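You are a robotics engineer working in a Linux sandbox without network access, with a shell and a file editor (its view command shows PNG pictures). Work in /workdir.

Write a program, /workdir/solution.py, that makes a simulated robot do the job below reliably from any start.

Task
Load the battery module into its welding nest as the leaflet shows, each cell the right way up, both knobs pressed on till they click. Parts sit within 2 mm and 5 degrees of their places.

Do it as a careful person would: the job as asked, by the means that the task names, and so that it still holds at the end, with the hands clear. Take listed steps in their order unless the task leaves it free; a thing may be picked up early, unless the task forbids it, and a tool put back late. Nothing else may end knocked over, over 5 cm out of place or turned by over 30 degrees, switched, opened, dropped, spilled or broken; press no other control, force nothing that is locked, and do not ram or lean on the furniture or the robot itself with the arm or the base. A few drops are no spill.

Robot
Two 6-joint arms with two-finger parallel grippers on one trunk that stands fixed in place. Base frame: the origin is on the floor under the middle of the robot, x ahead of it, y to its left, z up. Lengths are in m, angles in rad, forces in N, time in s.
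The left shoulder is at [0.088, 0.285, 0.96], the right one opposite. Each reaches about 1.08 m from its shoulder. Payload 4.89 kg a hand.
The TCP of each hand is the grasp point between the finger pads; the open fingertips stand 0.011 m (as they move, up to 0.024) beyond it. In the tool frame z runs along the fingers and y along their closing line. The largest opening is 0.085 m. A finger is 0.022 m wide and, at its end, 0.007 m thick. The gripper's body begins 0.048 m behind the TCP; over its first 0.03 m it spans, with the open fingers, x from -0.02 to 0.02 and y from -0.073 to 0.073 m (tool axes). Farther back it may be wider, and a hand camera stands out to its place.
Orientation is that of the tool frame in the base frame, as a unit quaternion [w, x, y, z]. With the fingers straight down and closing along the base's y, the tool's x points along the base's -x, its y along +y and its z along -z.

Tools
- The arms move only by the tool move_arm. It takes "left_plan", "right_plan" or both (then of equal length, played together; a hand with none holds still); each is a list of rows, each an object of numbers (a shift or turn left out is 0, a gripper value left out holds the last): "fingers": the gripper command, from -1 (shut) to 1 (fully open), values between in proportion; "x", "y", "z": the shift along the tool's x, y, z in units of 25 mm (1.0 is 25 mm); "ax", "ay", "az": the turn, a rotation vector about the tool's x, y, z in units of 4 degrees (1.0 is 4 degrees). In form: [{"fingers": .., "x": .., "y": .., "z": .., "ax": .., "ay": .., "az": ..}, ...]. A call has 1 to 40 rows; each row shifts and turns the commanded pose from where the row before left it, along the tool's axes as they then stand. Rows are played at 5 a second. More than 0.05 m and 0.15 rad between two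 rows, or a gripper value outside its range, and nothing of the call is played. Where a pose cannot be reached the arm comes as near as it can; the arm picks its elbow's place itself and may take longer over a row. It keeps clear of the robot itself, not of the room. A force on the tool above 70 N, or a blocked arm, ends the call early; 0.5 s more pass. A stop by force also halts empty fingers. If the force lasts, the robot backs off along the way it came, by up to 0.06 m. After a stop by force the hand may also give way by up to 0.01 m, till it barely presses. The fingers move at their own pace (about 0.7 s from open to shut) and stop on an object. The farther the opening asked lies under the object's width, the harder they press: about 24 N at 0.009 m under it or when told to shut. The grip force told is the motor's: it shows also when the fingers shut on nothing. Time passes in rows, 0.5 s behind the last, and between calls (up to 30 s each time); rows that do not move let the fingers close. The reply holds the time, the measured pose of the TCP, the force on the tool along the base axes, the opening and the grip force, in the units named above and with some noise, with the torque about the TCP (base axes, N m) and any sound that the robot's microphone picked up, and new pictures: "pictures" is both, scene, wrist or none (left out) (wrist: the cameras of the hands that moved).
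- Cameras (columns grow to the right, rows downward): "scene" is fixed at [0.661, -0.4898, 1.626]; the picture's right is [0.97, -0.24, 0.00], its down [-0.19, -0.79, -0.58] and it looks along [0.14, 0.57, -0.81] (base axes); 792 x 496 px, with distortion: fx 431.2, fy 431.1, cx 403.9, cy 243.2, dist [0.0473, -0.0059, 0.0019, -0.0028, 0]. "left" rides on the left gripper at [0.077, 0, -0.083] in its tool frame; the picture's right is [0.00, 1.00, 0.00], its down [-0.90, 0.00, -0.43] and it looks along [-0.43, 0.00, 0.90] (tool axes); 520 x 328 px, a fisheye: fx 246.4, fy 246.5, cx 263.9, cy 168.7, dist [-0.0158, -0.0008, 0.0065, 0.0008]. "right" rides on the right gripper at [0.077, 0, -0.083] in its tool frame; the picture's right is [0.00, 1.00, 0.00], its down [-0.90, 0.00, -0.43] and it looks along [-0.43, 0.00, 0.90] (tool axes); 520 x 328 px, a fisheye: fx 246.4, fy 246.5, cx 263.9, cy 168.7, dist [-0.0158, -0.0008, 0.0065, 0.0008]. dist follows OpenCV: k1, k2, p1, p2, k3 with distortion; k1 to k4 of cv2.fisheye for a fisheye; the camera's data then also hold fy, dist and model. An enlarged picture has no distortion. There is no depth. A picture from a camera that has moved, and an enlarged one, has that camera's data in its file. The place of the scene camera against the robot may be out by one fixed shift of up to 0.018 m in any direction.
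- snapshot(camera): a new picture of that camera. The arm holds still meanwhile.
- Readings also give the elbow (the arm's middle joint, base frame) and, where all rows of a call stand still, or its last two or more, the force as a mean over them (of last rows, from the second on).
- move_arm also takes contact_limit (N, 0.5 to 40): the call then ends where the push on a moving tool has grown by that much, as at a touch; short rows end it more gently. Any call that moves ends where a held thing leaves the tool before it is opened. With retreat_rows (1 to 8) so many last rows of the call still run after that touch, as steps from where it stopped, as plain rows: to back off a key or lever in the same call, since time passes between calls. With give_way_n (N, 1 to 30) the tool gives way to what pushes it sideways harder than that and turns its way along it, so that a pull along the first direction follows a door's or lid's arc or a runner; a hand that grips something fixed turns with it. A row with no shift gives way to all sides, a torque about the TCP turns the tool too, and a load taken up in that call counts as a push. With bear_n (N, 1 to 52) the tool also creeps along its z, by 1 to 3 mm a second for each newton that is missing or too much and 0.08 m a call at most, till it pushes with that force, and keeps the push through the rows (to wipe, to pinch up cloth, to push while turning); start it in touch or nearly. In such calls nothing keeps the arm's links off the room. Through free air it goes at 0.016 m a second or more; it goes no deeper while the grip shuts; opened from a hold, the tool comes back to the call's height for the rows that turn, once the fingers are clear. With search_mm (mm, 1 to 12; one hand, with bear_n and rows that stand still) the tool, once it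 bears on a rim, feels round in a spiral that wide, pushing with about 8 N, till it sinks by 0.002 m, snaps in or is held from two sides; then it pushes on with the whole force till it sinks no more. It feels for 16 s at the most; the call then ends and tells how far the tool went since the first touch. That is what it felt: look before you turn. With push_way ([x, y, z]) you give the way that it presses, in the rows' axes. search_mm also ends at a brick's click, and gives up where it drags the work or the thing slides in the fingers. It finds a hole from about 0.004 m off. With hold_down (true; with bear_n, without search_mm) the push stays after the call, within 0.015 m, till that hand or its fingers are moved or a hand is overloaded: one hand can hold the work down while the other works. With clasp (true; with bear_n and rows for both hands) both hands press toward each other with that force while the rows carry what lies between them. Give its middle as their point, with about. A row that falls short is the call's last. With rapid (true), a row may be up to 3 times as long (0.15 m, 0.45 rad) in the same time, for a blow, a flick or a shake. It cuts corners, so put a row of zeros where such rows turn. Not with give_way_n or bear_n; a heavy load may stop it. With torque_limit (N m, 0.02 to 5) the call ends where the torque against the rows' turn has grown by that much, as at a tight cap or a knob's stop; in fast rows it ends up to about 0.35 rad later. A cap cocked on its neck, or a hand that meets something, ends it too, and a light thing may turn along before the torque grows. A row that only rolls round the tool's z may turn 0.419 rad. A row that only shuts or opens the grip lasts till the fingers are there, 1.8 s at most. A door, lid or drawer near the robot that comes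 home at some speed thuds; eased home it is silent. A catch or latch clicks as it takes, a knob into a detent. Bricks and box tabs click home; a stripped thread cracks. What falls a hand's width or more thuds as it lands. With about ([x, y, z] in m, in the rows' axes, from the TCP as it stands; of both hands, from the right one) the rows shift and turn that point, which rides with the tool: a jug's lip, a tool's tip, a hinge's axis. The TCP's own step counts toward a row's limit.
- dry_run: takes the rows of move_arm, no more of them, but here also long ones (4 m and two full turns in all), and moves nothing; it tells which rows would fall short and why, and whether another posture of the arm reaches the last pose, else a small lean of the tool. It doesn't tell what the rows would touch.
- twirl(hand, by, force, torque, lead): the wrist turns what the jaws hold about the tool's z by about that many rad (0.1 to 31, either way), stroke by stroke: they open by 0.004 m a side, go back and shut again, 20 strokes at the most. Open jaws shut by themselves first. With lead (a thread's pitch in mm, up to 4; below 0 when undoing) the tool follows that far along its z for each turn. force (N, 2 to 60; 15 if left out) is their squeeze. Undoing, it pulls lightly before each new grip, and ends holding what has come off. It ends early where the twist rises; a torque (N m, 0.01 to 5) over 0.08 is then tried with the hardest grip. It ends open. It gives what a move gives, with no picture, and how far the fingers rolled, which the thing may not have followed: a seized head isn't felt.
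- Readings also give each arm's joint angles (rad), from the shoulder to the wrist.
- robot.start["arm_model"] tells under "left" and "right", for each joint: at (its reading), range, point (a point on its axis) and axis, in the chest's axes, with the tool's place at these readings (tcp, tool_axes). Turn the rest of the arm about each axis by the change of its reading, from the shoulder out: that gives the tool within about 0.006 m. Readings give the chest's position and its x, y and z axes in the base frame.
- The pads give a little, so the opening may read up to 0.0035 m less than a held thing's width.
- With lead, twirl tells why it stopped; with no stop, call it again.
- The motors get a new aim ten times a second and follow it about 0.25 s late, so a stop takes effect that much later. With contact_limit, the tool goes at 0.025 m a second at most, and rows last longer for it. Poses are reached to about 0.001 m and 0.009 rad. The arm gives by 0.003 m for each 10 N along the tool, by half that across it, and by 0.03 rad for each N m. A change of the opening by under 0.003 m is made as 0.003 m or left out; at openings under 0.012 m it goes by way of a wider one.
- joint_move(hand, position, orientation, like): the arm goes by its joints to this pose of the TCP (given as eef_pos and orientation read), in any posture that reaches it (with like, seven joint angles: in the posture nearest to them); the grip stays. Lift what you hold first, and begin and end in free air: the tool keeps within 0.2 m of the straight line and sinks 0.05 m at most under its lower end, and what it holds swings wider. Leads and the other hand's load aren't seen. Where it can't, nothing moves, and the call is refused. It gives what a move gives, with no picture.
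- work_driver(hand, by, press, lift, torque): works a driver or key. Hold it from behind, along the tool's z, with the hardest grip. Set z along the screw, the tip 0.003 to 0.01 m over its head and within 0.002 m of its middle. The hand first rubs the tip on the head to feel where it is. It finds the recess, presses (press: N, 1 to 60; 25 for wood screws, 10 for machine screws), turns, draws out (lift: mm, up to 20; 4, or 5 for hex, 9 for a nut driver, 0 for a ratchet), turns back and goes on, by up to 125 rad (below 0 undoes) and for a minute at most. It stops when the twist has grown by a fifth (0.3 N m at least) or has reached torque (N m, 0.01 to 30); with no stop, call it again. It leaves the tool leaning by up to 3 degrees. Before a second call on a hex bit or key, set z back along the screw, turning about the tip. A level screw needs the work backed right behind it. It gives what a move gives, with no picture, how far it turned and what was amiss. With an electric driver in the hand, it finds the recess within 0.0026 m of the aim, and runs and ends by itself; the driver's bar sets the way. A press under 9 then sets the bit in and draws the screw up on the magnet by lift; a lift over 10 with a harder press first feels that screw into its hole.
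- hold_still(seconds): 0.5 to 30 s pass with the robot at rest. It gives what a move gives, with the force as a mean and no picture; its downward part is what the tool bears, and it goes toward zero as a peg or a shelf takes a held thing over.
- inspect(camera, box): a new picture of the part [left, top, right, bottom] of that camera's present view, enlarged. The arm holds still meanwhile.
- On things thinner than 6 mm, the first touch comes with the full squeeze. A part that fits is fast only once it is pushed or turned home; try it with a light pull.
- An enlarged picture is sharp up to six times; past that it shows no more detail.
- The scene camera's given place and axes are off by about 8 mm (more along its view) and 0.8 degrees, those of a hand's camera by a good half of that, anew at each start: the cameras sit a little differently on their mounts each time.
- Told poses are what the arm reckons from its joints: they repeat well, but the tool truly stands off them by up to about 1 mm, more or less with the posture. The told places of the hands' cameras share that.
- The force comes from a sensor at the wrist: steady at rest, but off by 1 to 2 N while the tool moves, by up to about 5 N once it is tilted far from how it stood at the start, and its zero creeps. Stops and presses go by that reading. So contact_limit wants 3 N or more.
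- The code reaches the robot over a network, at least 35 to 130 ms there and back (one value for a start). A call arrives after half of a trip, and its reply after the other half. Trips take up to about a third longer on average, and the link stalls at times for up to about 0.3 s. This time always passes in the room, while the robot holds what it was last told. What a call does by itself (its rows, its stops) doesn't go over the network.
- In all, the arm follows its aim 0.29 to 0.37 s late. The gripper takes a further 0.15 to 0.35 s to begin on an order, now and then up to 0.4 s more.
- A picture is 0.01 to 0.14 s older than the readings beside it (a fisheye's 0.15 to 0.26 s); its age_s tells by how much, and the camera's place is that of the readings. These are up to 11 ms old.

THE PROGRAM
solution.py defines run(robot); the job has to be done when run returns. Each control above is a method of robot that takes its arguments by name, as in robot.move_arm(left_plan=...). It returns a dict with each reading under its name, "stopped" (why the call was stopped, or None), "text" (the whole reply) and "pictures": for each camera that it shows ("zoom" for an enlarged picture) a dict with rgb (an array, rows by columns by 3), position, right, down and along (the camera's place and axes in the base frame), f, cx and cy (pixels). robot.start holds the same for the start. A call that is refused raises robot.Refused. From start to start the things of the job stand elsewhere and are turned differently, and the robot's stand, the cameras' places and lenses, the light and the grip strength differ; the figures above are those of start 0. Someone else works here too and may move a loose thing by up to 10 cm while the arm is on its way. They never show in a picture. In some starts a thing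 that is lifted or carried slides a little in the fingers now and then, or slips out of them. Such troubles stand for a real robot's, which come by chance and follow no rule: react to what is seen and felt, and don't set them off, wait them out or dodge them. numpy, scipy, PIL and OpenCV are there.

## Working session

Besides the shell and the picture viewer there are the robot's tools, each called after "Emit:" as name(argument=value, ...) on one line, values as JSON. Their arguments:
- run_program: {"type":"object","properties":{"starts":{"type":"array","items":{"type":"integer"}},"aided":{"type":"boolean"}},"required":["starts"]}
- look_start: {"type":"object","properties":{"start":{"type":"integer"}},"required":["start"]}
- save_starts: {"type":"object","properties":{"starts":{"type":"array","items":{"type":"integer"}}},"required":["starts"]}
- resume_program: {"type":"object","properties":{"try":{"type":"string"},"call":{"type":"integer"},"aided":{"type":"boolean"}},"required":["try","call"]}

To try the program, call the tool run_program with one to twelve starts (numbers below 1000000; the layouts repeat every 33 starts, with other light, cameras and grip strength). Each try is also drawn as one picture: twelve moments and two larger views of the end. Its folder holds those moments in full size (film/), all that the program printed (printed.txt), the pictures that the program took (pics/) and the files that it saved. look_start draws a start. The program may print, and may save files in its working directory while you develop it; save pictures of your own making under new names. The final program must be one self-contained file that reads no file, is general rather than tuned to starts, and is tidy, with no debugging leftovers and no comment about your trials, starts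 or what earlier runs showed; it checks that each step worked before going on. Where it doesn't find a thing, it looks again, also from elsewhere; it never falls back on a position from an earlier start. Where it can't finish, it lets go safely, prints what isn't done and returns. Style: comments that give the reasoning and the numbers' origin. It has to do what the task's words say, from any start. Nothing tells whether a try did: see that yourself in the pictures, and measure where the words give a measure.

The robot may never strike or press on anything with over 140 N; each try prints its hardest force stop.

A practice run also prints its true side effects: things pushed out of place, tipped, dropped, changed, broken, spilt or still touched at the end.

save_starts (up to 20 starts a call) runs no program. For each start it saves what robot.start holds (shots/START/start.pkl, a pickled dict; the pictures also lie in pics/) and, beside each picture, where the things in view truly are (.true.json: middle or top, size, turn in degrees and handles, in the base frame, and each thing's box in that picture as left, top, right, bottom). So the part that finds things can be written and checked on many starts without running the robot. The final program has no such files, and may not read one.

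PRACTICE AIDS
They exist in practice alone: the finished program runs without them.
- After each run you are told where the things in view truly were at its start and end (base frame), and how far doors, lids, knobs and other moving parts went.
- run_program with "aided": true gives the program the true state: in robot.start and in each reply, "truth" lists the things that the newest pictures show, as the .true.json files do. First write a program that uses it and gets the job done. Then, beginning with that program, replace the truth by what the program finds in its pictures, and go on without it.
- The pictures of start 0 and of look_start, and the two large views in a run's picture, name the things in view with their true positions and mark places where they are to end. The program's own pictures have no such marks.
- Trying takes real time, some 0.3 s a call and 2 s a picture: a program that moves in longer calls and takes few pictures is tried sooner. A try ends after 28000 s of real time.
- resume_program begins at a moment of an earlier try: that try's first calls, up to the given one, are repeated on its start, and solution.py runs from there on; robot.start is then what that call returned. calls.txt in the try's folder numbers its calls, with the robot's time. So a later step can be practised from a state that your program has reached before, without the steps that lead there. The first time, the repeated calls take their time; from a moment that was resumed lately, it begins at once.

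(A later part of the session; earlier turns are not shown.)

```bash
cd /workdir; cat dev/i_job.py
```

```text
# ----------------------------------------------------------------------------------------------
# Choosing the way for each part.
# ----------------------------------------------------------------------------------------------

AWKWARD = 7   # a way that costs more than this has the arm at its limits or hardly any room


class Planner:
    def __init__(self, arms, bench, places):
        self.arms, self.bench, self.places = arms, bench, places

    def next_place(self, shape):
        return next(place for place in self.places if place.shape is shape and not place.thing)

    def obstacles(self, place, *but):
        """What will be in the way when a place has its turn: the earlier parts will be in the nest by then."""
        turn = self.places.index(place)
        later = {p.shape for p in self.places[turn:]}
        gone = [t for t in self.bench.loose if t.shape not in later]
        coming = [solid for p in self.places[:turn] if not p.thing for solid in p.shape.at(self.bench.nest @ p.T)]
        return self.bench.solids(*gone, *but) + coming

    def pick(self, arm, grip, thing, solids, limit=np.inf):
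        clear = OVER_POSTS if self.bench.on_nest(thing) else HOVER
        return stance(arm, thing.shape, grip, thing.T, solids, grip.opening, clear=clear, limit=limit)

    def picks(self, thing, solids):
        grips = GRIPS[thing.shape] + SPARE_GRIPS.get(thing.shape, [])
        return filter(None, (self.pick(arm, grip, thing, solids) for arm in self.arms for grip in grips))

    def put(self, arm, grip, place, solids, limit=np.inf):
        return stance(arm, place.shape, grip, self.bench.nest @ place.T, solids, grip.release, place.gaps, OVER_POSTS, limit)

    def way(self, thing, place, solids, limit=np.inf):
        """How a thing gets to its place: (cost, stances), by one hand or, to turn it over, by both. Or None."""
        grips, ways = GRIPS[place.shape], []
        pick = lambda arm, grip, limit: self.pick(arm, grip, thing, solids, limit)
        put = lambda arm, grip, limit: self.put(arm, grip, place, solids, limit)
        for arm, other in (self.arms, self.arms[::-1]):
            if thing.T[2, 2] * place.T[2, 2] > -0.5:
                ways.append(cheapest(arm, grips, pick, put, limit=limit))
            else:
                first = cheapest(arm, grips, pick, limit=limit)
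                second = first and cheapest(other, grips, put, limit=limit - first[0])
                ways.append(second and (first[0] + second[0], first[1] + second[1]))
            limit = min(limit, ways[-1][0]) if ways[-1] else limit
        return min(filter(None, ways), key=lambda way: way[0], default=None)

    def direct(self, things, place):
        """The best of these things to take straight to the place, with the stances; or None."""
        # Cells that change hands are taken from the far left, which leaves the middle ones for either hand.
        bias = lambda t: 6 * (max(t.T[1, 3] for t in things) - t.T[1, 3]) if place.T[2, 2] < 0 else 0
        best, limit = None, np.inf
        for thing in sorted(things, key=bias):
            way = self.way(thing, place, self.obstacles(place, thing), limit - bias(thing))
            if way:
                best, limit = (thing, *way[1], place), way[0] + bias(thing)
        return best

    def spots(self, thing, rest, shunned=()):
        """Poses on the bare table with room round them, those before the nest first, and well apart."""
        bench, nest, taken = self.bench, self.bench.nest, []
        solids = bench.solids(thing) + [block((-125, 125), (-70, 70), (-15, 100)).at(nest), *shunned]
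        upright = abs(rest[2, 2]) > 0.5
        yaws = (0,) if upright and thing.shape.turns is ANY_WAY else range(0, 360 // (len(thing.shape.turns) if upright else 1), 45)
        grid = itertools.product(np.arange(bench.front + 0.05, 0.98, 0.02), nest[1, 3] + np.arange(-0.48, 0.49, 0.02))
        for x, y in sorted(grid, key=lambda s: np.hypot(s[0] - 0.74, 0.5 * (s[1] - nest[1, 3]))):
            if any(np.hypot(x - a, y - b) < 0.07 for a, b in taken) or distance(np.array([[x, y, TABLE]]), solids)[0] < 0.03:
                continue
            for yaw in yaws:
                T = flat(x, y, TABLE, yaw_of(nest) + yaw * DEG) @ rest
                points = thing.shape.skin(T, 0.02)
                if points[:, 0].min() > bench.front + 0.02 and room(points, np.full(len(points), 0.02), solids) > 0:
                    taken.append((x, y))
                    yield T

    def rests(self, place):
        """The ways in which a part can be set on the table, the most useful first."""
        shape = place.shape
        if shape is CELL:
            return [np.eye(4), upside_down(CELL)][::int(place.T[2, 2])] + [lying(CELL)]
        return [np.eye(4)] + [lying(KNOB)] * (shape is KNOB)

    def detour(self, thing, place, shunned=(), origin=None):
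        """Stances that take a thing to a spot on the table from which it can go on to its place; or None."""
        shape, but = thing.shape, origin or thing
        solids = self.bench.solids(but)
        picks = sorted(self.picks(thing, solids), key=lambda pick: pick.cost + pick.grip.cost)
        for rest in self.rests(place):
            handy = [pick for pick in picks if min((rest @ turned @ pick.grip.G)[2, 2] for turned in shape.turns) < -0.45]
            for T in itertools.islice(self.spots(but, rest, shunned), 30 * bool(handy)):
                puts = ((pick, stance(pick.arm, shape, pick.grip, T, solids, pick.grip.release, limit=2.5)) for pick in handy[:25])
                stances = next((pair for pair in puts if pair[1]), None)
                moved = Thing(shape, T, "loose")
                if stances and (self.way(moved, place, self.obstacles(place, but), AWKWARD)
                                or abs(rest[2, 2]) < 0.5 and not origin and self.detour(moved, place, origin=thing)):
                    return (thing, *stances, None)
        return None

    def moves(self, place):
        """What may be done next, the best first: (thing, pick, put, the place if it goes there), or None."""
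        bench = self.bench
        things = bench.of(place.shape, "loose")
        # First what has fallen onto the nest, and what the growing stack would put out of reach.
        for thing in sorted(filter(bench.on_nest, bench.loose), key=lambda t: -t.T[2, 3]):
            yield self.detour(thing, self.next_place(thing.shape))
        for thing in bench.loose:
            last = [p for p in self.places if p.shape is thing.shape and not p.thing][-1]
            if last is not place and not thing.safe:
                thing.safe = not bench.by_nest(thing) or bool(self.way(thing, last, self.obstacles(last, thing), AWKWARD))
                yield None if thing.safe else self.detour(thing, last)
        yield self.direct(things, place)
        for thing in things:
            yield self.detour(thing, place)
        for thing in things:   # its neighbours have to make room, if that helps
            if not any(self.picks(thing, bench.solids(*bench.loose))):
                continue
            shunned = [solid.grown(0.06) for solid in thing.solids]
            for other in sorted(bench.loose, key=lambda t: apart(t.T, thing.T))[1:]:
                if distance(other.shape.skin(other.T), shunned).min() < 0:
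                    yield self.detour(other, self.next_place(other.shape), shunned)


# ----------------------------------------------------------------------------------------------
# The job.
# ----------------------------------------------------------------------------------------------

# Where a part stops on a rim, it is tried again this far aside (mm, in the nest's axes).
NUDGES = [(0, 0), (0, 0), (1, 0), (-1, 0), (0, 1), (0, -1), (1.5, 1.5), (-1.5, -1.5), (1.5, -1.5), (-1.5, 1.5)]


class Job(Hands):
    places = ()

    @property
    def undone(self):
        return [place for place in self.places if not place.thing]

    @property
    def planner(self):
        return Planner(self.arms, self.bench, self.places)

    def prepare(self):
        pads = [self.measure_fingers(arm) for arm in self.arms]
        self.survey()
        if not self.bench.of(NEST):
            raise Mishap("the nest wasn't found")
        for arm, seen in zip(self.arms[::-1], pads[::-1]):
            pictures = self.measure_nest(arm, seen)
            self.bench.of(NEST)[0].T = arm.nest
        marks = [apply(arm.nest, np.array([(x + side, -39, 0) for side in (-8, 8)]) * MM) for x in COLUMNS]
        redness = [max(tints(p.colours(mark))["red"].min() for p in pictures) for mark in marks]
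        note("marks", np.round(redness, 2))   # DEV
        self.places = places(np.array(redness) > 0.5)

    def fetch(self, thing, pick):
        """Takes up a thing. Returns False if the close look shows that another grip is needed."""
        arm = pick.arm
        note("fetch", thing.shape.name, where(thing.T), arm.name, grip_text(pick))   # DEV
        for _ in range(3):
            self.travel(arm, pick.tool(pick.rise), pick.grip.opening)
            self.sight(arm, thing)
            pick = self.planner.pick(arm, pick.grip, thing, self.bench.solids(thing))
            if not pick:
                return False
            step = offset(arm.T, pick.tool(pick.rise))
            if np.linalg.norm(step[:3]) < 8 * MM and np.linalg.norm(step[3:]) < 8 * DEG:
                self.grasp(pick, thing)
                self.lift(pick)
                return True
        return False

    def set_down(self, put):
        arm = put.arm
        note("set down", where(put.T), arm.name, grip_text(put))   # DEV
        self.travel(arm, put.tool(put.rise))
        self.sight_load(arm)
        put.grip = arm.grip
        arm.feel([put.tool(h) for h in heights(put.rise, -0.01, [0])], TOUCH)
        thing = arm.load
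        self.let_go(put, "loose")
        self.sight(arm, thing)

    def aim(self, arm, place):
        put = self.planner.put(arm, arm.grip, place, self.bench.solids())
        if not put:
            raise Mishap(f"the {place.shape.name} has slid too far in the fingers")
        put.T = arm.nest @ inv(self.bench.nest) @ put.T
        return put

    def line_up(self, arm, place):
        """The stance for the place, from how the load and the nest show right now."""
        if place.shape in BARS:   # copper hardly shows against the orange frame; a bar that has slid is found out by touch
            picture = arm.look(around(arm.T[:3, 3] - 0.04 * EZ, 0.06))
        else:
            picture = self.sight_load(arm, self.bench.solids())
        if place.shape not in LONG_PARTS:   # a long part hides the nest, which is therefore sighted beforehand
            self.sight_stack(arm, picture, self.body(arm)[-len(place.shape.solids):])
        return self.aim(arm, place)

    def thread(self, put, place):
        """From just over its guide down to its seat. Returns whether the load got there, and level."""
        arm, unloaded = put.arm, put.arm.wrench
        arm.heard = ""
        if place.shape in LONG_PARTS:   # the posts' chamfers lie 2.5 to 4 mm under their tops
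            self.lower(put, place.entry - np.array([2.5, 3.5, 4.5, 6.5]) * MM, unloaded)
            before = arm.grip.G
            self.sight_load(arm, self.bench.solids())
            put.grip = arm.grip
            if put.height() > place.entry - 4 * MM or np.linalg.norm(offset(before, arm.grip.G)[3:]) > 1.2 * DEG:
                return False
        else:
            self.lower(put, [max(place.entry - 2.5 * MM, put.gap)], unloaded)
        if place.shape in BARS:   # a bay's walls have no chamfer: the bar either hangs free in it or bears on a wall
            note("bar height %.1f" % (put.height() / MM), np.round(arm.wrench - unloaded, 2))   # DEV
            if put.height() > put.gap + 0.4 * MM:
                self.lower(put, [put.gap], unloaded)
            note("bar height %.1f" % (put.height() / MM), np.round(arm.wrench - unloaded, 2))   # DEV
            return (arm.wrench - unloaded)[2] < 2 and put.height() < put.gap + 1.2 * MM
        levels = np.arange(put.height() - 0.022, put.gap + 0.008, -0.022)
        self.lower(put, [*levels, put.gap or -3 * MM], unloaded)
        note("height %.1f gap %.1f" % (put.height() / MM, put.gap / MM), "off", step_text(offset(put.tool(put.height()), arm.T)))   # DEV
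        return self.click(put) if place.shape is KNOB else put.height() < put.gap + 1.5 * MM

    def click(self, put):
        """Presses a knob, harder each time, till it is heard to click; a push fit takes 30 N at the most."""
        arm = put.arm
        for force in (12, 22, 32):
            if "snap" in arm.heard or "click" in arm.heard:
                return True
            if put.height() > 6 * MM:   # it stands on the post's top
                return False
            arm.feel([pose(-put.up * h) @ arm.T for h in np.arange(1, 20) * 0.7 * MM], force)
            note("knob height %.1f" % (put.height() / MM), arm.heard)   # DEV
        return "snap" in arm.heard or "click" in arm.heard

    def insert(self, arm, place):
        put = self.aim(arm, place)
        note("put", place.name, arm.name, grip_text(put))   # DEV
        self.travel(arm, put.tool(put.rise))
        put = self.line_up(arm, place)
        above = place.entry + 4 * MM
        for attempt, nudged in enumerate(NUDGES[:6] if place.shape in BARS else NUDGES):
            if attempt:
                arm.feel([pose(put.up * (h - put.height())) @ arm.T for h in heights(above + 5 * MM, put.height())[-2::-1]], 20)
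            if attempt or put.rise > above + 0.02:
                if arm.feel(straight(arm.T, put.tool(above + 5 * MM), 5 * MM), TOUCH) and not attempt:
                    raise Mishap(f"the {place.shape.name} met something over its place")
                put = self.line_up(arm, place)
            put.T = pose(arm.nest[:3, :2] @ nudged * MM) @ put.T
            arm.feel(straight(arm.T, put.tool(above), 3 * MM), TOUCH, rests=3)
            if self.thread(put, place):
                break
        else:
            raise Mishap(f"the {place.shape.name} doesn't go in")
        thing = arm.load
        self.let_go(put, "loose")
        self.check(arm, place, thing)

    def check(self, arm, place, thing):
        """Looks whether a thing sits in its place, and the right way round."""
        fit, solids = self.sight_place(arm, place, thing), self.bench.solids(thing)
        if not fit or fit.score <= 0.5 or fit.merit <= 0.4:
            raise Mishap(f"the {place.shape.name} doesn't show in its place")
        T, certainty = which_way(fit, [fit.sets[0].picture], solids)
        note("which way", T is fit.T, certainty)   # DEV
        thing.T = T if certainty > SURE else fit.T   # if it isn't right it is taken out again, like anything on the nest
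        if thing.T is fit.T and seated(fit, arm.nest @ place.T):
            thing.T, thing.state, place.thing = self.bench.nest @ place.T, "placed", thing

    def step(self, place):
        """One move toward filling a place."""
        if not self.bench.of(place.shape, "loose"):
            raise Mishap(f"no {place.shape.name} was found")
        move = next(filter(None, self.planner.moves(place)), None)
        if not move:
            raise Impasse(f"no way was found to bring the {place.shape.name} to its place")
        thing, pick, put, place = move
        if thing.certainty < SURE:
            self.sight_from_the_side(thing)
            return
        if place and place.shape in LONG_PARTS:
            self.travel(put.arm, put.tool(put.rise), WIDE_OPEN)
            self.sight_stack(put.arm, put.arm.look(NEST.skin(self.bench.nest, 1)))
        if pick.arm is not put.arm:
            exchange = meeting(pick.arm, put.arm, thing.shape, pick.grip, put.grip, self.bench.solids())
            if not exchange:
                raise Impasse("the hands find no place to meet")
        if self.fetch(thing, pick):
            if pick.arm is not put.arm:
                self.hand_over(*exchange)
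            self.insert(put.arm, place) if place else self.set_down(put)

    def put_aside(self, arm):
        thing, grip, planner = arm.load, arm.grip, self.planner
        for rest in planner.rests(planner.next_place(thing.shape)):
            for T in itertools.islice(planner.spots(thing, rest), 30):
                put = stance(arm, thing.shape, grip, T, self.bench.solids(), grip.release, np.arange(4) * 3 * MM, limit=3.5)
                if put:
                    return self.set_down(put)
        raise Impasse(f"there is no room to put the {thing.shape.name} down")

    def recover(self, place):
        """Clears the hands and finds everything anew. What was lost over its place may have dropped right into it."""
        for arm in self.arms:
            if arm.load:
                self.put_aside(arm)
        self.survey(1)
        T = self.bench.nest @ place.T
        thing = next((t for t in self.bench.of(place.shape, "loose") if t.matches(T, 8 * MM, 15 * DEG)), None)
        if place.shape is not KNOB and (thing or self.bench.missing(place.shape)):
            thing, arm = thing or Thing(place.shape, T, "loose"), self.arms[int(T[1, 3] > 0)]
            with contextlib.suppress(Mishap):
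                self.check(arm, place, thing)
                self.bench.things += [thing] * (thing not in self.bench.things)
        if self.bench.incomplete:
            self.survey()

    def work(self):
        """Fills the places in order; it gives up on one after 8 mishaps or 30 moves."""
        moves, mishaps, upset = 0, 0, False
        while not self.places or self.undone:
            left = len(self.undone)
            try:
                if not self.places:
                    self.prepare()
                elif upset:
                    self.recover(self.undone[0])
                else:
                    checkpoint(self)   # DEV
                    self.step(self.undone[0])
                moves, upset = moves + 1, False
            except (Mishap, self.robot.Refused) as mishap:
                print(f"Trying again: {mishap}")
                note("MISHAP", mishap)   # DEV
                mishaps, upset = mishaps + 1, True
            if len(self.undone) != left:
                moves, mishaps = 0, 0
            if moves >= 30 or mishaps >= 8:
                raise Impasse("too many tries")

    def withdraw(self):
        """Leaves both hands empty and clear of the table."""
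        for arm in self.arms:
            with contextlib.suppress(Mishap, Impasse, self.robot.Refused):
                if arm.load:
                    self.put_aside(arm)
            with contextlib.suppress(Mishap, self.robot.Refused):
                if arm.load:   # with no better spot, it is lowered till it rests on something
                    top = arm.T
                    arm.feel(straight(top, raised(top, TABLE - top[2, 3]), 3 * MM), TOUCH)
                    arm.fingers(arm.grip.release)
                    arm.load = None
                    arm.move(straight(arm.T, top, 0.02))
        for arm in sorted(self.arms, key=lambda arm: arm.T[2, 3]):
            with contextlib.suppress(Mishap, self.robot.Refused):
                self.travel(arm, arm.home, alone=False)


def run(robot):
    robot = watch(robot)   # DEV
    job = Job(robot)
    restore(job)   # DEV
    try:
        job.work()
        print("The module is loaded and both knobs have clicked.")
    except Impasse as impasse:
        if "dev stop" in str(impasse): return   # DEV
        print(f"Stopped: {impasse}. Not done: {', '.join(place.name for place in job.undone) or 'the whole job'}.")
        note("IMPASSE", impasse)   # DEV
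    job.withdraw()
```

```bash
cd /workdir; cat dev/h_hands.py
```

```text
# ----------------------------------------------------------------------------------------------
# The single actions: looking round, picking up, putting down, handing over.
# ----------------------------------------------------------------------------------------------

TOUCH = 4   # N; the wrist's reading is off by up to 2 N while it moves
# Where the hands look first: x, y (to the hand's own side) and the pitch. The views overlap by a third.
SURVEY = ((0.73, 0.44, 10), (1.0, 0.44, -12), (1.0, 0.147, -12), (0.73, 0.147, 10))


def heights(start, end, slow=()):
    """Steps of 5 mm down from start to end, but of 1 mm within 4 mm of the heights where a touch is likely."""
    steps = [start]
    while steps[-1] > end + 1e-6:
        near = any(-4 * MM < steps[-1] - h < 8 * MM for h in slow)
        steps.append(max(steps[-1] - (1 if near else 5) * MM, end))
    return steps[1:]


def seated(fit, T):
    """Whether a part shows at the pose T; one view from above tells its height to about 1.5 mm."""
    x, y, z = (fit.T - T)[:3, 3]
    return fit.score > 0.5 and fit.merit > 0.4 and np.hypot(x, y) < 2 * MM and abs(z) < 3 * MM and fit.T[:3, 2] @ T[:3, 2] > np.cos(3 * DEG)


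class Hands:
    def __init__(self, robot):
        self.robot = robot
        self.arms = [Arm(robot, "right"), Arm(robot, "left")]
        self.bench = Bench()

    def other(self, arm):
        return self.arms[arm is self.arms[0]]

    def body(self, arm):
        load = arm.load.shape.at(arm.T @ inv(arm.grip.G)) if arm.load else []
        return body_solids(arm, arm.T, arm.joints, arm.width) + load

    def travel(self, arm, goal, opening=None, alone=True):
        other = self.other(arm)
        if alone and apart(other.T, other.home) > 0.01:
            self.travel(other, other.home, alone=False)
        poses = route(arm, goal, self.bench.solids() + self.body(other))
        if poses is None:
            raise Mishap(f"the {arm.name} arm finds no free way")
        arm.move(poses, opening)

    # Looking.

    def look_round(self, aside=0.0):
        pictures = []
        for arm in self.arms:
            for x, y, pitch in SURVEY:
                target = np.array([x - abs(aside) / 2, arm.side * y + aside, TABLE])
                self.travel(arm, viewpoint(target, 0.43, np.pi + 3 * aside, pitch * DEG), None if arm.load else WIDE_OPEN)
                pictures.append(arm.look(around(target, 0.2)))
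                pictures[-1].screens += self.body(arm)[-2:] if arm.load else []
            if arm.white is None:
                arm.white = np.median([p.white for p in pictures[-len(SURVEY):]], axis=0)
        return pictures

    def survey(self, rounds=3):
        """Finds all things; while one is missing it looks again, from elsewhere."""
        pictures = []
        for aside in (0, 0.09, -0.09)[:rounds]:
            pictures += self.look_round(aside)
            self.bench.take_stock(pictures)
            if not self.bench.incomplete:
                return

    def measure_fingers(self, arm):
        """A first measure of the camera's place, with the pale table behind the black pads."""
        pictures = []
        for x, y in ((0.76, 0.25), (0.72, 0.45)):
            self.travel(arm, shift(x, arm.side * y, 1.05) @ pointing_down(np.pi, -10 * DEG), WIDE_OPEN)
            pictures.append(arm.look_at_fingers())
        return arm.calibrate(pictures)

    def measure_nest(self, arm, pads):
        """Views of the level nest from three sides fix both its pose and the camera's aim. Returns the pictures."""
        bench, pictures = self.bench, []
        for distance, heading in ((0.26, 180 + 50 * arm.side), (0.32, 180), (0.26, 180 - 60 * arm.side)):
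            headings = (heading - arm.side * np.arange(0, 90, 15)) * DEG
            for T in itertools.islice(viewpoints(arm, apply(bench.nest, 0.03 * EZ), distance, headings, (0, -10, -20), bench.solids()), 1):
                self.travel(arm, T)
                pictures.append(arm.look(NEST.skin(bench.nest, 1)))
                pictures[-1].screens += bench.solids(*bench.of(NEST))
        level = flat(*bench.nest[:2, 3], TABLE + NEST_THICKNESS, yaw_of(bench.nest))
        fit = Fit(NEST, level, pictures, doubt(4, 1, 0.05, 2), 5.5 * MM)
        note_fit("nest", fit, level)   # DEV
        if fit.score < 0.4:
            raise Mishap("the nest doesn't show clearly")
        before = arm.mount   # DEV
        arm.mount, (_, arm.nest) = adjust_mount(arm.mount, CAMERA, [pads, (NEST, fit.T, doubt(4, 0.7, 0.05, 2), pictures)])
        note("mount", arm.name, step_text(offset(CAMERA, arm.mount)), "change", step_text(offset(before, arm.mount)), "nest", where(arm.nest))   # DEV
        note_fit("nest", Fit(NEST, arm.nest, pictures, doubt(.01, .01, .01, .01), 0.7 * MM), fit.T)   # DEV
        return pictures

    def sight_stack(self, arm, picture, screens=()):
        """Renews where this arm sees the nest; in another posture it is off by another millimetre."""
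        bench = self.bench
        others = [s for t in bench.things if t.state != "held" and t.shape is not NEST
                  and not (t.state == "placed" and t.shape in LONG_PARTS) for s in t.solids]
        fit = Fit(bench.stack(), bench.nest, [picture], doubt(1.5, 0.7, 0.05, 0.4), 2 * MM, others + list(screens), arm.nest)
        note_fit("stack", fit, bench.nest)   # DEV
        if fit.score > 0.4 and fit.count > 40:
            arm.nest = fit.T

    def sight(self, arm, thing):
        """A close look at a loose thing and its neighbours. Raises Mishap if it is no longer there."""
        picture = arm.look(np.vstack([thing.shape.skin(thing.T, 1), around(thing.shape.middle(thing.T), 0.05)]))
        near = [t for t in self.bench.loose if t is not thing and apart(t.T, thing.T) < 0.14]
        for t in [thing] + near:
            fit = search(t.shape, t.T, [picture], t.spread, 5.5 * MM, self.bench.solids(t), 12 if t is thing else 0)
            if t is thing: note_fit("sight", fit, t.T)   # DEV
            if fit.score > 0.55 and fit.merit > (0.3 if t is thing else 0.5):
                t.T = fit.T
            elif t is thing:
                raise Mishap(f"the {thing.shape.name} is no longer where it was")

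    def sight_from_the_side(self, thing):
        """Settles which way round a thing lies, by a slanting view across it."""
        middle, solids = thing.shape.middle(thing.T), self.bench.solids(thing)
        headings = yaw_of(thing.T) + np.array([0, 180, 30, -30, 150, 210]) * DEG
        for arm in sorted(self.arms, key=lambda a: -a.side * middle[1]):
            for T in viewpoints(arm, middle, 0.25, headings, (-25,), solids):
                if not any(solid.hides((T @ arm.mount)[:3, 3], middle[None])[0] for solid in solids):
                    self.travel(arm, T, WIDE_OPEN)
                    picture = arm.look(thing.shape.skin(thing.T, 1))
                    fit = search(thing.shape, thing.T, [picture], thing.spread, 5.5 * MM, solids)
                    note_fit("side", fit, thing.T)   # DEV
                    if fit.score < 0.45:
                        raise Mishap(f"the {thing.shape.name} is no longer where it was")
                    thing.T, thing.certainty = which_way(fit, [picture], solids)
                    note("certainty", thing.certainty)   # DEV
                    if thing.certainty > SURE:
                        return
        thing.certainty = SURE   # the last view has to do

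    def sight_load(self, arm, screens=()):
        """Measures how the load sits in the fingers. The pads fix it along their closing line and leave it free about it."""
        shape, guess = arm.load.shape, arm.T @ inv(arm.grip.G)
        picture = arm.look(np.vstack([shape.skin(guess, 1), around(shape.middle(guess), 0.055)]))
        fit = search(shape, guess, [picture], doubt(3, 0.5, 0.6, 5, arm.grip.G[:3, 1]), 4 * MM, screens, 20)
        if shape in (*BARS, KNOB):   # a small part shows its depth only to 2 mm: unless it has clearly slid, it sits as taken
            firm = Fit(shape, guess, [picture], doubt(0.4, 0.2, 0.5, 0.5), 2 * MM, screens)
            note("loose load", step_text(offset(guess, fit.T)), "%.2f firm %.2f" % (fit.detail, firm.detail))   # DEV
            fit = firm if firm.detail > fit.detail - 0.2 and firm.score > 0.4 else fit
        note_fit("load", fit, guess)   # DEV
        if fit.score < 0.4:
            raise Mishap(f"the {shape.name} doesn't show in the fingers")
        arm.grip = arm.grip.slipped(inv(fit.T) @ arm.T)
        return picture

    def sight_place(self, arm, place, thing):
        """How a part shows in its place, from where the hand is and, if that leaves doubt, from elsewhere."""
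        T, solids, fits = arm.nest @ place.T, self.bench.solids(thing), []
        top = T[:3, 3] * (1, 1, 0) + EZ * place.shape.skin(T, 1)[:, 2].max()
        others = viewpoints(arm, top, 0.24, np.array([180, 130, 230, 90, 270]) * DEG, (-10,), solids)
        for view in itertools.chain([None] * bool(apart(arm.T, T) < 0.2), itertools.islice(others, 2)):
            if view is not None:
                self.travel(arm, view, WIDE_OPEN)
            picture = arm.look(np.vstack([place.shape.skin(T, 1), around(top, 0.05)]))
            fits.append(search(place.shape, T, [picture], doubt(1, 5, 1.5, 1.5), 4 * MM, solids))
            note_fit("seated", fits[-1], T)   # DEV
            if seated(fits[-1], T):
                return fits[-1]
        return max(fits, key=lambda fit: fit.merit, default=None)

    # Handling.

    def grasp(self, stance, thing):
        """From the hover over a thing: down, and shut."""
        arm, grip = stance.arm, stance.grip
        arm.feel(straight(arm.T, stance.tool(stance.height()), 5 * MM)
                 + [stance.tool(h) for h in heights(stance.height(), 0, [-3 * MM])], TOUCH)
        if stance.height() > 2.5 * MM:
            arm.move(straight(arm.T, stance.tool(stance.rise)))
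            raise Mishap(f"the fingers met something on the way to the {thing.shape.name}")
        arm.fingers(0)
        # The pads give by up to 3.5 mm.
        if not -4.5 * MM < arm.width - grip.width < 1.5 * MM:
            arm.fingers(grip.opening)
            arm.move(straight(arm.T, stance.tool(stance.rise), 0.015))
            raise Mishap(f"the fingers didn't close on the {thing.shape.name}")
        # The pads centre the thing and turn it to face them; along them it stays where the hand met it.
        arm.grip = grip.slipped(nudge(grip.G, offset(stance.tool(), arm.T) * (1, 0, 1, 0, 1, 0)))
        arm.load, thing.state = thing, "held"

    def lift(self, stance):
        stance.arm.move(straight(stance.arm.T, stance.tool(stance.rise), 0.012))

    def lower(self, stance, levels, unloaded):
        """Leads the load down its guide, level by level, giving way to the side where the guide pushes it.

        The joints stick and slip by 0.7 mm, more than the holes' play, and a part that is left on a
        chamfer tips in the pads at 3 N. At rest the wrist reads to 0.3 N and 0.02 N m."""
        arm = stance.arm
        for level in levels:
            down = [pose(stance.up * (h - stance.height())) @ arm.T for h in heights(stance.height(), level, [0])]
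            arm.feel(down, 10, rests=3)
            for _ in range(4 if level > stance.gap else 0):
                fx, fy, _, _, _, twist = arm.wrench - unloaded
                note("   lower %.1f" % (stance.height() / MM), np.round(arm.wrench - unloaded, 2))   # DEV
                if np.hypot(fx, fy) < 1.3 and abs(twist) < 0.07:
                    break
                # Two thirds of what the arm was measured to give: 0.3 mm a newton, 4.5 degrees a newton metre.
                T = spin(EZ, np.clip(3 * twist, -1, 1) * DEG) @ arm.T
                T[:3, 3] = arm.T[:3, 3] + np.clip([0.2 * fx, 0.2 * fy, 0], -1, 1) * MM
                arm.play([T], rests=3)
            if stance.height() > level + 3 * MM:
                return

    def let_go(self, stance, state):
        arm, thing = stance.arm, stance.arm.load
        arm.fingers(arm.grip.release)
        thing.T, thing.state, arm.load = stance.T, state, None
        arm.move(straight(arm.T, pose(stance.up * (stance.rise - stance.height())) @ arm.T, 0.02))

    def hand_over(self, give, take):
        giver, taker, thing = give.arm, take.arm, give.arm.load
        self.travel(giver, give.tool())
        self.travel(taker, take.tool(take.rise), take.grip.opening + 6 * MM, alone=False)
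        picture = taker.look(thing.shape.skin(take.T, 1))
        fit = search(thing.shape, take.T, [picture], doubt(3, 3, 3, 3), 5.5 * MM, self.body(giver)[:-len(thing.shape.solids)], 20)
        note_fit("offer", fit, take.T)   # DEV
        if fit.score < 0.45:
            raise Mishap(f"the {thing.shape.name} doesn't show in the {giver.name} hand")
        take.T = fit.T
        self.grasp(take, thing)
        giver.fingers(giver.grip.opening + 6 * MM)
        giver.load = None
        giver.move(straight(giver.T, give.tool(give.rise), 0.02))
```

```bash
cd /workdir; cat dev/g_plan.py; cat dev/fake.py
```

```text
# ----------------------------------------------------------------------------------------------
# Planning: how to grip a thing, how the arm stands for it, and which way it travels.
# ----------------------------------------------------------------------------------------------

HOVER = TABLE + 0.088   # hand and load travel at least this high: 18 mm over a standing cell
OVER_POSTS = TABLE + NEST_THICKNESS + POST_HEIGHT + 0.016
LINK_RADIUS = 0.07


class Grip:
    """How the hand sits on a part: G is the tool's pose in the part's axes."""

    def __init__(self, G, width, play, cost=0.0):
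        self.G, self.width, self.cost = G, width, cost
        # Orders under 12 mm go by way of a wider opening, which there may be no room for.
        self.opening, self.release = (max(width + extra, 12.5 * MM) for extra in (2 * play, 6.5 * MM))

    def slipped(self, G):
        return Grip(G, self.width, (self.opening - self.width) / 2)


def grip_from_above(x, y, low, heading, pitch, width, play, cost=0.0, axes=np.eye(4)):
    """The pads meet over (x, y), with the fingertips' lowest corner at the height low (mm, degrees)."""
    G = pointing_down(heading * DEG, pitch * DEG)
    sine, cosine = abs(np.sin(pitch * DEG)), np.cos(pitch * DEG)
    tip = np.r_[(x, y) + 6 * G[:2, 2], low + max(8 * sine, 11 * sine - 3 * cosine)] * MM
    G[:3, 3] = tip - fingertip(width * MM) * G[:3, 2]
    return Grip(axes @ G, width * MM, play * MM, cost + (pitch / 25) ** 2)


PITCHES = (0, 10, -10, 20, -20, 30, 40)   # leaning the hand adds reach, and lifts the camera over a post


def grips_across(lows, headings=(0,)):
    """A long part is held across its 56 mm, as near its middle as posts and neighbours allow."""
    return [grip_from_above(x, 0, low, heading, pitch, 56, play, (x / 35) ** 2 + extra + (play < 6))
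            for x in range(-50, 51, 10) for low, extra in lows for heading in headings for pitch in PITCHES
            for play in (6, 3.5)]


def grips_on_end(length, depth, diameter, axes=np.eye(4)):
    return [grip_from_above(0, 0, length - depth, 0, pitch, diameter, play, play < 6, axes)
            for pitch in PITCHES for play in (6, 3.5)]


GRIPS = {
    # On the rails the fingers can reach past the plate's 4 mm; on the table they must stop short.
    PLATE: grips_across([(-2.5, 0), (0.9, 0.6), (1.8, 2)]),
    LOWER: grips_across([(4, 0), (10, 1)]),
    UPPER: grips_across([(1.5, 0), (4, 1)], (0, 180)),
    MASK: grips_across([(8, 0), (13, 1)]),
    # A cell is held by its last 13 mm: then it is 6 mm into its pocket with the fingers above its neighbours.
    CELL: grips_on_end(70, 13, 21) + grips_on_end(70, 13, 21, upside_down(CELL)),
    KNOB: grips_on_end(22.5, 18, 22) + grips_on_end(22.5, 12, 22),
    BRIDGE: [grip_from_above(0, y, 4, 90, pitch, 8, 5, abs(y) / 10) for y in (0, -10, 10) for pitch in PITCHES]
    + [grip_from_above(0, 0, 5.5, 0, pitch, 48, 4, 2) for pitch in PITCHES],
    # The tab will stand 12 mm from a post, so the fingers take it near one end.
    TERMINAL: [grip_from_above(10.5, side * y, 4, heading, pitch, 1.2, 5, (y - 10) / 3)
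               for y in (11, 13, 15, 17) for side in (-1, 1) for heading in (90, -90) for pitch in PITCHES]
    + [grip_from_above(7, 0, 4.7, heading, pitch, 28, 4, 0.5) for heading in (0, 180) for pitch in PITCHES],
}


def grips_on_side(shape, diameter, alongs):
    """For a round thing that lies: a hand that leans 45 degrees along it can stand it on end."""
    return [grip_from_above(x, 0, low, heading, pitch, diameter, play, extra + (play < 6) - 0.9 * (pitch / 25) ** 2, inv(lying(shape)))
            for x in alongs for heading in (0, 180) for pitch in (0, 20, -20, 35, -35, 45, -45, 55)
            for low, extra in ((2, 0), (5, 1)) for play in (6, 3.5)]


# These serve only to take a thing to a better spot on the table.
SPARE_GRIPS = {
    LOWER: [grip_from_above(80, 0, 33, heading, pitch, 19, 7, 3) for heading in range(0, 360, 20) for pitch in PITCHES + (50,)],
    CELL: grips_on_side(CELL, 21, (0, 15, -15))
    + [grip_from_above(0, 0, 3, 90, pitch, 70, 4, 2, inv(lying(CELL))) for pitch in PITCHES],
    KNOB: grips_on_side(KNOB, 22, (0,)),
}


@functools.lru_cache
def hand_points(opening_mm):
    """Points on the hand, each with the distance it should keep; the less exact the model, the larger."""
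    opening = opening_mm * MM
    groups = ((finger_solids(opening), 4, 0.7), (linkage_solids(opening) + PALM, 8, 2), (HOUSINGS, 12, 6))
    skins = [np.vstack([solid.skin(spacing * MM) for solid in solids]) for solids, spacing, _ in groups]
    return np.vstack(skins), np.concatenate([np.full(len(s), g[2] * MM) for s, g in zip(skins, groups)])


def link_points(arm, q):
    """Middles of balls that hold the forearm and the wrist."""
    elbow, first, second, third, tool = arm.model.links(q)
    return np.vstack([np.linspace(elbow, first, 6), second, third, third + 0.05 * tool[:3, 2]])


def body_solids(arm, T, q, opening):
    balls = [Solid(pose(p), (LINK_RADIUS,) * 3, True) for p in link_points(arm, q)]
    return balls + [solid.at(T) for solid in finger_solids(opening) + linkage_solids(opening) + PALM + HOUSINGS]


def room(points, margins, solids, enough=0.015):
    """The least distance, beyond their margins, from the points to the solids."""
    low, high = (points - margins[:, None]).min(axis=0) - enough, (points + margins[:, None]).max(axis=0) + enough
    least = enough
    for solid in solids:
        reach = np.abs(solid.T[:3, :3]) @ solid.half
        if (solid.T[:3, 3] + reach > low).all() and (solid.T[:3, 3] - reach < high).all():
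            least = min(least, (solid.distance(points) - margins).min())
    return least


def link_room(arm, q, solids):
    links = link_points(arm, q)
    return min(room(links, np.full(len(links), LINK_RADIUS), solids), links[:, 2].min() - LINK_RADIUS - TABLE - 0.015)


def hand_room(arm, T, q, opening, solids):
    points, margins = hand_points(round(opening / MM))
    points = apply(T, points)
    if (points[:, 2] - margins).min() < TABLE:
        return -1.0
    return min(room(points, margins, solids), link_room(arm, q, solids))


def strain(q, near):
    """How awkward a posture is: a stretched elbow, a wrist near its ends, a long way from the posture near."""
    return (2 * ramp(q[2], 0.8, 0.42) + ramp(abs(q[5]), 2.5, 2.95) + ramp(abs(q[4] - np.pi / 2), 0.9, 1.3)
            + 0.12 * np.abs(q - near).sum())


def postures(arm, shape, grip, T, near, steepest=1.0):
    """The ways in which the arm can have this grip on a part at T: (cost, pose of the part, joints), best first."""
    poses = (T @ turned for turned in shape.turns)
    found = [(P, arm.model.joints(P @ grip.G)) for P in poses if P[2, :3] @ grip.G[:3, 2] <= steepest]
    return sorted(((strain(q, near), P, q) for P, q in found if q is not None), key=lambda item: item[0])


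class Stance:
    """A hand at a part that rests at T. It comes and goes along up, and lets go gap above the part's rest."""

    def __init__(self, arm, grip, T, cost, gap, up, rise):
        self.arm, self.grip, self.T, self.cost, self.gap, self.up, self.rise = arm, grip, T, cost, gap, up, rise

    def tool(self, height=0.0):
        return pose(self.up * height) @ self.T @ self.grip.G

    def height(self):
        """How far above the part's rest the hand stands now."""
        return (self.arm.T - self.tool())[:3, 3] @ self.up


def stance(arm, shape, grip, T, solids, opening, gaps=(0.0,), clear=HOVER, limit=np.inf):
    """The best stance for a grip, from which the part can rise to the height clear; None if none is below limit."""
    best, depth = None, clear - shape.skin(T, 1)[:, 2].min()
    for cost, P, q in postures(arm, shape, grip, T, arm.joints, steepest=-0.45):
        if cost >= limit:
            break
        closing = (P @ grip.G)[:3, 1]
        up = unit(EZ - closing[2] * closing)   # along the pads, so that they slide past the part
        if abs(closing[2]) > 0.5 or arm.model.joints(pose(up * depth / up[2]) @ P @ grip.G) is None:
            continue
        for gap in gaps:
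            tool = pose(up * gap) @ P @ grip.G
            free = hand_room(arm, tool, q, opening, solids)
            if free > 0 and hand_room(arm, tool, q, grip.width, []) > 0:
                total = cost + 1.5 * max(1 - free / 0.006, 0) ** 2 + gap / 0.012 + 4 * abs(closing[2])
                if total < limit:
                    best, limit = Stance(arm, grip, P, total, gap, up, depth / up[2]), total
                break
    return best


def cheapest(arm, grips, *steps, limit=np.inf):
    """The grip that is cheapest over all the steps, which give stances: (cost, stances), or None."""
    best = None
    for grip in sorted(grips, key=lambda g: g.cost):
        cost, stances = grip.cost, []
        for step in steps:
            found = step(arm, grip, limit - cost) if cost < limit else None
            if not found:
                break
            cost, stances = cost + found.cost, stances + [found]
        else:
            best, limit = (cost, stances), cost
    return best


def sweep(arm, A, B):
    """Poses from A to B with all joints turning evenly, or None if one is out of reach."""
    a, b = arm.model.joints(A, slack=0.5), arm.model.joints(B, slack=0.05)
    if a is None or b is None:
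        return None
    for n in itertools.count(1):
        poses = [arm.model.forward(a + (b - a) * i / n) for i in range(n + 1)]
        steps = np.array([offset(P, Q) for P, Q in zip(poses, poses[1:])])
        if np.linalg.norm(steps[:, :3], axis=1).max() < 0.045 and np.linalg.norm(steps[:, 3:], axis=1).max() < 0.14:
            return poses[1:-1] + [B]


def route(arm, goal, solids):
    """Poses that take hand and load to the goal clear of everything: directly, else higher or nearer the robot."""
    points, margins = hand_points(round(arm.width / MM))
    if arm.load:
        skin = arm.load.shape.skin(inv(arm.grip.G))
        points, margins = np.vstack([points, skin]), np.r_[margins, np.zeros(len(skin))]
    lowest = lambda T: apply(T, points)[:, 2].min()

    def free(T):
        q = arm.model.joints(T, slack=0.15)
        if q is None:
            return -1.0
        return min(room(apply(T, points), margins, solids), link_room(arm, q, solids), lowest(T) - HOVER + 0.02)

    start = arm.T
    for back, height in itertools.product((0, 0.08, 0.2), (0, 0.89, 0.96, 1.05)):
        A, B = (shift(-back, 0, max(height - lowest(T), 0)) @ T for T in (start, goal))
        across = sweep(arm, A, B)
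        if across is None:
            continue
        # The arm lags by 0.3 s and cuts corners, hence 12 mm of room and a pause at each corner.
        out, in_ = ([] if apart(P, Q) < MM else straight(P, Q) for P, Q in ((start, A), (B, goal)))
        between = [nudge(P, offset(P, Q) / 2) for P, Q in zip([A] + across, across)]
        if (all(free(T) > 0.012 for T in across[:-1] + between)
                and all(free(T) > min(0.012, free(end) - 2 * MM) for leg, end in ((out, start), (in_, goal)) for T in leg)):
            return out + out[-1:] + across + across[-1:] * bool(in_) + in_
    return None


def viewpoint(target, distance, heading, pitch):
    """The tool's pose from which its camera sees the target 13 degrees above the middle, clear of the fingers."""
    T = pointing_down(heading, pitch)
    camera = T @ CAMERA @ spin(EX, 13 * DEG)
    return pose(target - distance * camera[:3, 2] - camera[:3, 3]) @ T


def viewpoints(arm, target, distance, headings, pitches, solids):
    """Those of the viewpoints that the arm can take."""
    for heading, pitch in itertools.product(headings, pitches):
        T = viewpoint(target, distance, heading, pitch * DEG)
        q = arm.model.joints(T)
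        if q is not None and hand_room(arm, T, q, WIDE_OPEN, solids) > 0.014:
            yield T


def around(target, radius):
    return np.asarray(target) + radius * np.vstack([np.eye(3)[:2], -np.eye(3)[:2]])


def meeting(giver, taker, shape, held, wanted, solids):
    """Stances for handing a part over in the air, as low over the table as the wrists allow; or None."""
    end = np.sign(-held.G[2, 2]) * giver.side   # the part's z lies roughly across the robot
    spins = (0,) if shape.turns is ANY_WAY else range(0, 360 // len(shape.turns), 20)
    homes = {arm: arm.model.joints(arm.home) for arm in (giver, taker)}
    for z in (0.93, 0.98, 1.03, 1.1):
        options = []
        for azimuth, rise, y, roll in itertools.product(range(-45, 46, 15), range(-45, 46, 15), (0, 0.1, -0.1), spins):
            T = (shift(0.72, y, z) @ spin(EZ, azimuth * DEG) @ spin(EX, (rise - 90 * end) * DEG) @ spin(EZ, roll * DEG)
                 @ inv(shape.solids[0].T))
            ways = [[way for way in postures(arm, shape, grip, T, homes[arm])[:4]
                     if link_points(arm, way[2])[:, 2].min() > HOVER + LINK_RADIUS] for arm, grip in ((giver, held), (taker, wanted))]
            options += [(a[0] + b[0], a, b) for a, b in itertools.product(*ways)]
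        for cost, (_, A, qa), (_, B, qb) in sorted(options, key=lambda option: option[0])[:40]:
            # Each hand comes and goes along its own fingers.
            give, take = (Stance(arm, grip, P, cost, 0.0, -(P @ grip.G)[:3, 2], 0.045)
                          for arm, grip, P in ((giver, held, A), (taker, wanted, B)))
            others = {give: [], take: body_solids(giver, give.tool(), qa, held.width)}
            if cost < 3.5 and all(s.arm.model.joints(s.tool(s.rise)) is not None
                                  and hand_room(s.arm, s.tool(s.rise), q, s.grip.opening, solids) > 0.014
                                  and hand_room(s.arm, s.tool(), q, s.grip.opening, solids + others[s]) > 0.002
                                  for s, q in ((give, qa), (take, qb))):
                return give, take
    return None
# offline: a Job on saved things, with a robot that only integrates rows
import sys, os, pickle, time
os.makedirs('/tmp/off',exist_ok=True); os.chdir('/tmp/off')
for f in 'a_geom b_shape c_parts d_vision e_finding f_arm g_plan h_hands i_job z_dev'.split(): exec(compile(open(f'/workdir/dev/{f}.py').read(),f,'exec'))
np.set_printoptions(precision=2,suppress=True,linewidth=160)
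class Fake:
    Refused=RuntimeError
    def __init__(s,n=2): s.start=pickle.load(open(f'/workdir/shots/{n}/start.pkl','rb'))
def job_for(n):
    j=Job(Fake(n)); j.bench.front=0.586
    j.bench.things=[Thing(_SHAPES[a],T,s) for a,T,s in pickle.load(open(f'/workdir/dev/things{n}.pkl','rb'))]
    j.places=places([1,0,1,0,1])
    for a in j.arms: a.T=a.home; a.nest=j.bench.nest
    return j
def job_from(path):
    j=Job(Fake()); restore(j,pickle.load(open(path,'rb')))
    return j
def dry(j,verbose=True):
    out=[]
    for p in j.places:
        for k in range(9):
            if p.thing: break
            t=time.time()
            if not j.bench.of(p.shape,'loose'): out.append(p.name+' MISSING'); p.thing=True; break
            m=next(filter(None,j.planner.moves(p)),None)
            if not m:
                out.append(p.name+' NO WAY '+where(j.bench.of(p.shape,'loose')[0].T)); th=j.bench.of(p.shape,'loose')[0]; th.T=j.bench.nest@p.T; th.state='placed'; p.thing=th; break
            thing,a,b,pl=m; st=[a,b]
            line=' || '.join(s.arm.name[0]+' '+grip_text(s)[(0 if i==0 or a.arm is not b.arm else grip_text(s).index('head')):] for i,s in enumerate(st))+' %.1fs'%(time.time()-t)
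            if not pl: out.append('DETOUR %s at %s: %s -> %s %s'%(thing.shape.name,p.name,where(thing.T),where(b.T),line)); thing.T=b.T; continue
            if verbose or a.cost+b.cost+a.grip.cost>5.5: out.append(p.name[:14].ljust(14)+' '+line)
            if a.arm is not b.arm:
                e=meeting(a.arm,b.arm,p.shape,a.grip,b.grip,j.bench.solids())
                if not e: out.append('   NO MEETING '+p.name)
            thing.T=j.bench.nest@p.T; thing.state='placed'; p.thing=thing
        else: out.append(p.name+' LOOP')
    print('\n'.join(out)); return out
if __name__=='__main__' and sys.argv[0].endswith('fake.py'):
    for n in sys.argv[1:]: print('==',n); t=time.time(); dry(job_for(int(n)) if n.isdigit() else job_from('/workdir/'+n),False); print('%.0fs'%(time.time()-t))
```

```bash
cd /workdir; export OPENBLAS_NUM_THREADS=1; ls runs/019_start33 runs/019_start33/meta | tail -20; (python3 dev/fake.py $(for n in 33 37 38 39 40 41; do ls runs/019_start$n/meta/*.state | tail -1; done) > /tmp/fa.txt 2>&1 &) ; python3 dev/fake.py $(for n in 42 44 45 46 47 49; do ls runs/019_start$n/meta/*.state | tail -1; done) > /tmp/fb.txt 2>&1; sleep 20; cat /tmp/fa.txt /tmp/fb.txt | cut -c1-220
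```

```text
0008.pkl
0010.pkl
0010_pads.fit
0013.pkl
0015.pkl
0017.pkl
0019.pkl
0022.pkl
0024.pkl
0026.pkl
0028.pkl
0030.pkl
0032.pkl
0034.pkl
0034_nest.fit
0037.pkl
0039.pkl
0041.pkl
0041.state
0041_nest.fit
== runs/019_start33/meta/0041.state
DETOUR bridge bus bar at insulating plate: (927.7 69.6 739.9) yaw 62.6 tilt 0.0 -> (716.0 99.9 740.0) yaw 89.8 tilt 0.0 l G(-0 -6 30) pitch 20 heading -27 open 18 gap 0.0 cost 0.64+1.96 || l heading 180 open 18 gap 0.0 c
33s
== runs/019_start37/meta/0041.state
DETOUR lower cell frame at lower cell frame: (1067.3 -354.3 739.9) yaw -119.2 tilt 0.0 -> (656.0 -89.7 740.0) yaw -90.0 tilt 0.0 r G(83 -5 58) pitch -20 heading -179 open 33 gap 0.0 cost 3.64+1.08 || r heading -150 open 
middle bridge  r G(-3 0 28) pitch 10 heading 27 open 56 gap 0.0 cost 2.16+2.96 || r heading -90 open 56 gap 1.5 cost 2.16+0.70 0.1s
20s
== runs/019_start38/meta/0041.state

23s
== runs/019_start39/meta/0041.state
terminal bus bar NO WAY (1016.5 27.5 740.0) yaw 70.7 tilt 0.0
21s
== runs/019_start40/meta/0041.state

18s
== runs/019_start41/meta/0041.state
DETOUR lower cell frame at lower cell frame: (1075.9 -335.1 740.1) yaw -76.3 tilt 0.0 -> (636.0 -0.3 740.0) yaw -89.9 tilt 0.0 r G(78 9 58) pitch 30 heading 24 open 33 gap 0.0 cost 4.44+2.47 || r heading -170 open 33 gap
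20s
== runs/019_start42/meta/0041.state

21s
== runs/019_start44/meta/0041.state

20s
== runs/019_start45/meta/0041.state
DETOUR lower cell frame at insulating plate: (1007.4 -325.2 748.0) yaw -84.7 tilt 0.6 -> (686.0 140.4 740.0) yaw 90.2 tilt 0.0 r G(79 6 58) pitch -21 heading -165 open 33 gap 0.0 cost 3.64+0.53 || r heading -170 open 33 
24s
== runs/019_start46/meta/0041.state
DETOUR lower cell frame at lower cell frame: (999.0 -311.9 745.4) yaw -51.3 tilt 11.4 -> (656.0 90.0 740.0) yaw 90.2 tilt 0.0 r G(81 6 58) pitch -9 heading -151 open 33 gap 0.0 cost 3.64+0.72 || r heading 170 open 33 gap
19s
== runs/019_start47/meta/0041.state
DETOUR terminal bus bar at insulating plate: (904.6 -114.7 740.0) yaw 12.4 tilt 0.0 -> (716.0 -30.0 740.0) yaw -90.4 tilt 0.0 r G(4 -0 29) pitch -10 heading -168 open 36 gap 0.0 cost 0.66+0.22 || r heading 90 open 36 gap
17s
== runs/019_start49/meta/0041.state
DETOUR lower cell frame at lower cell frame: (1028.6 -382.4 740.0) yaw -114.3 tilt 0.0 -> (736.0 -439.7 740.0) yaw -179.9 tilt 0.0 r G(85 -4 58) pitch -20 heading -154 open 33 gap 0.0 cost 3.64+0.17 || r heading 140 open
21s
```

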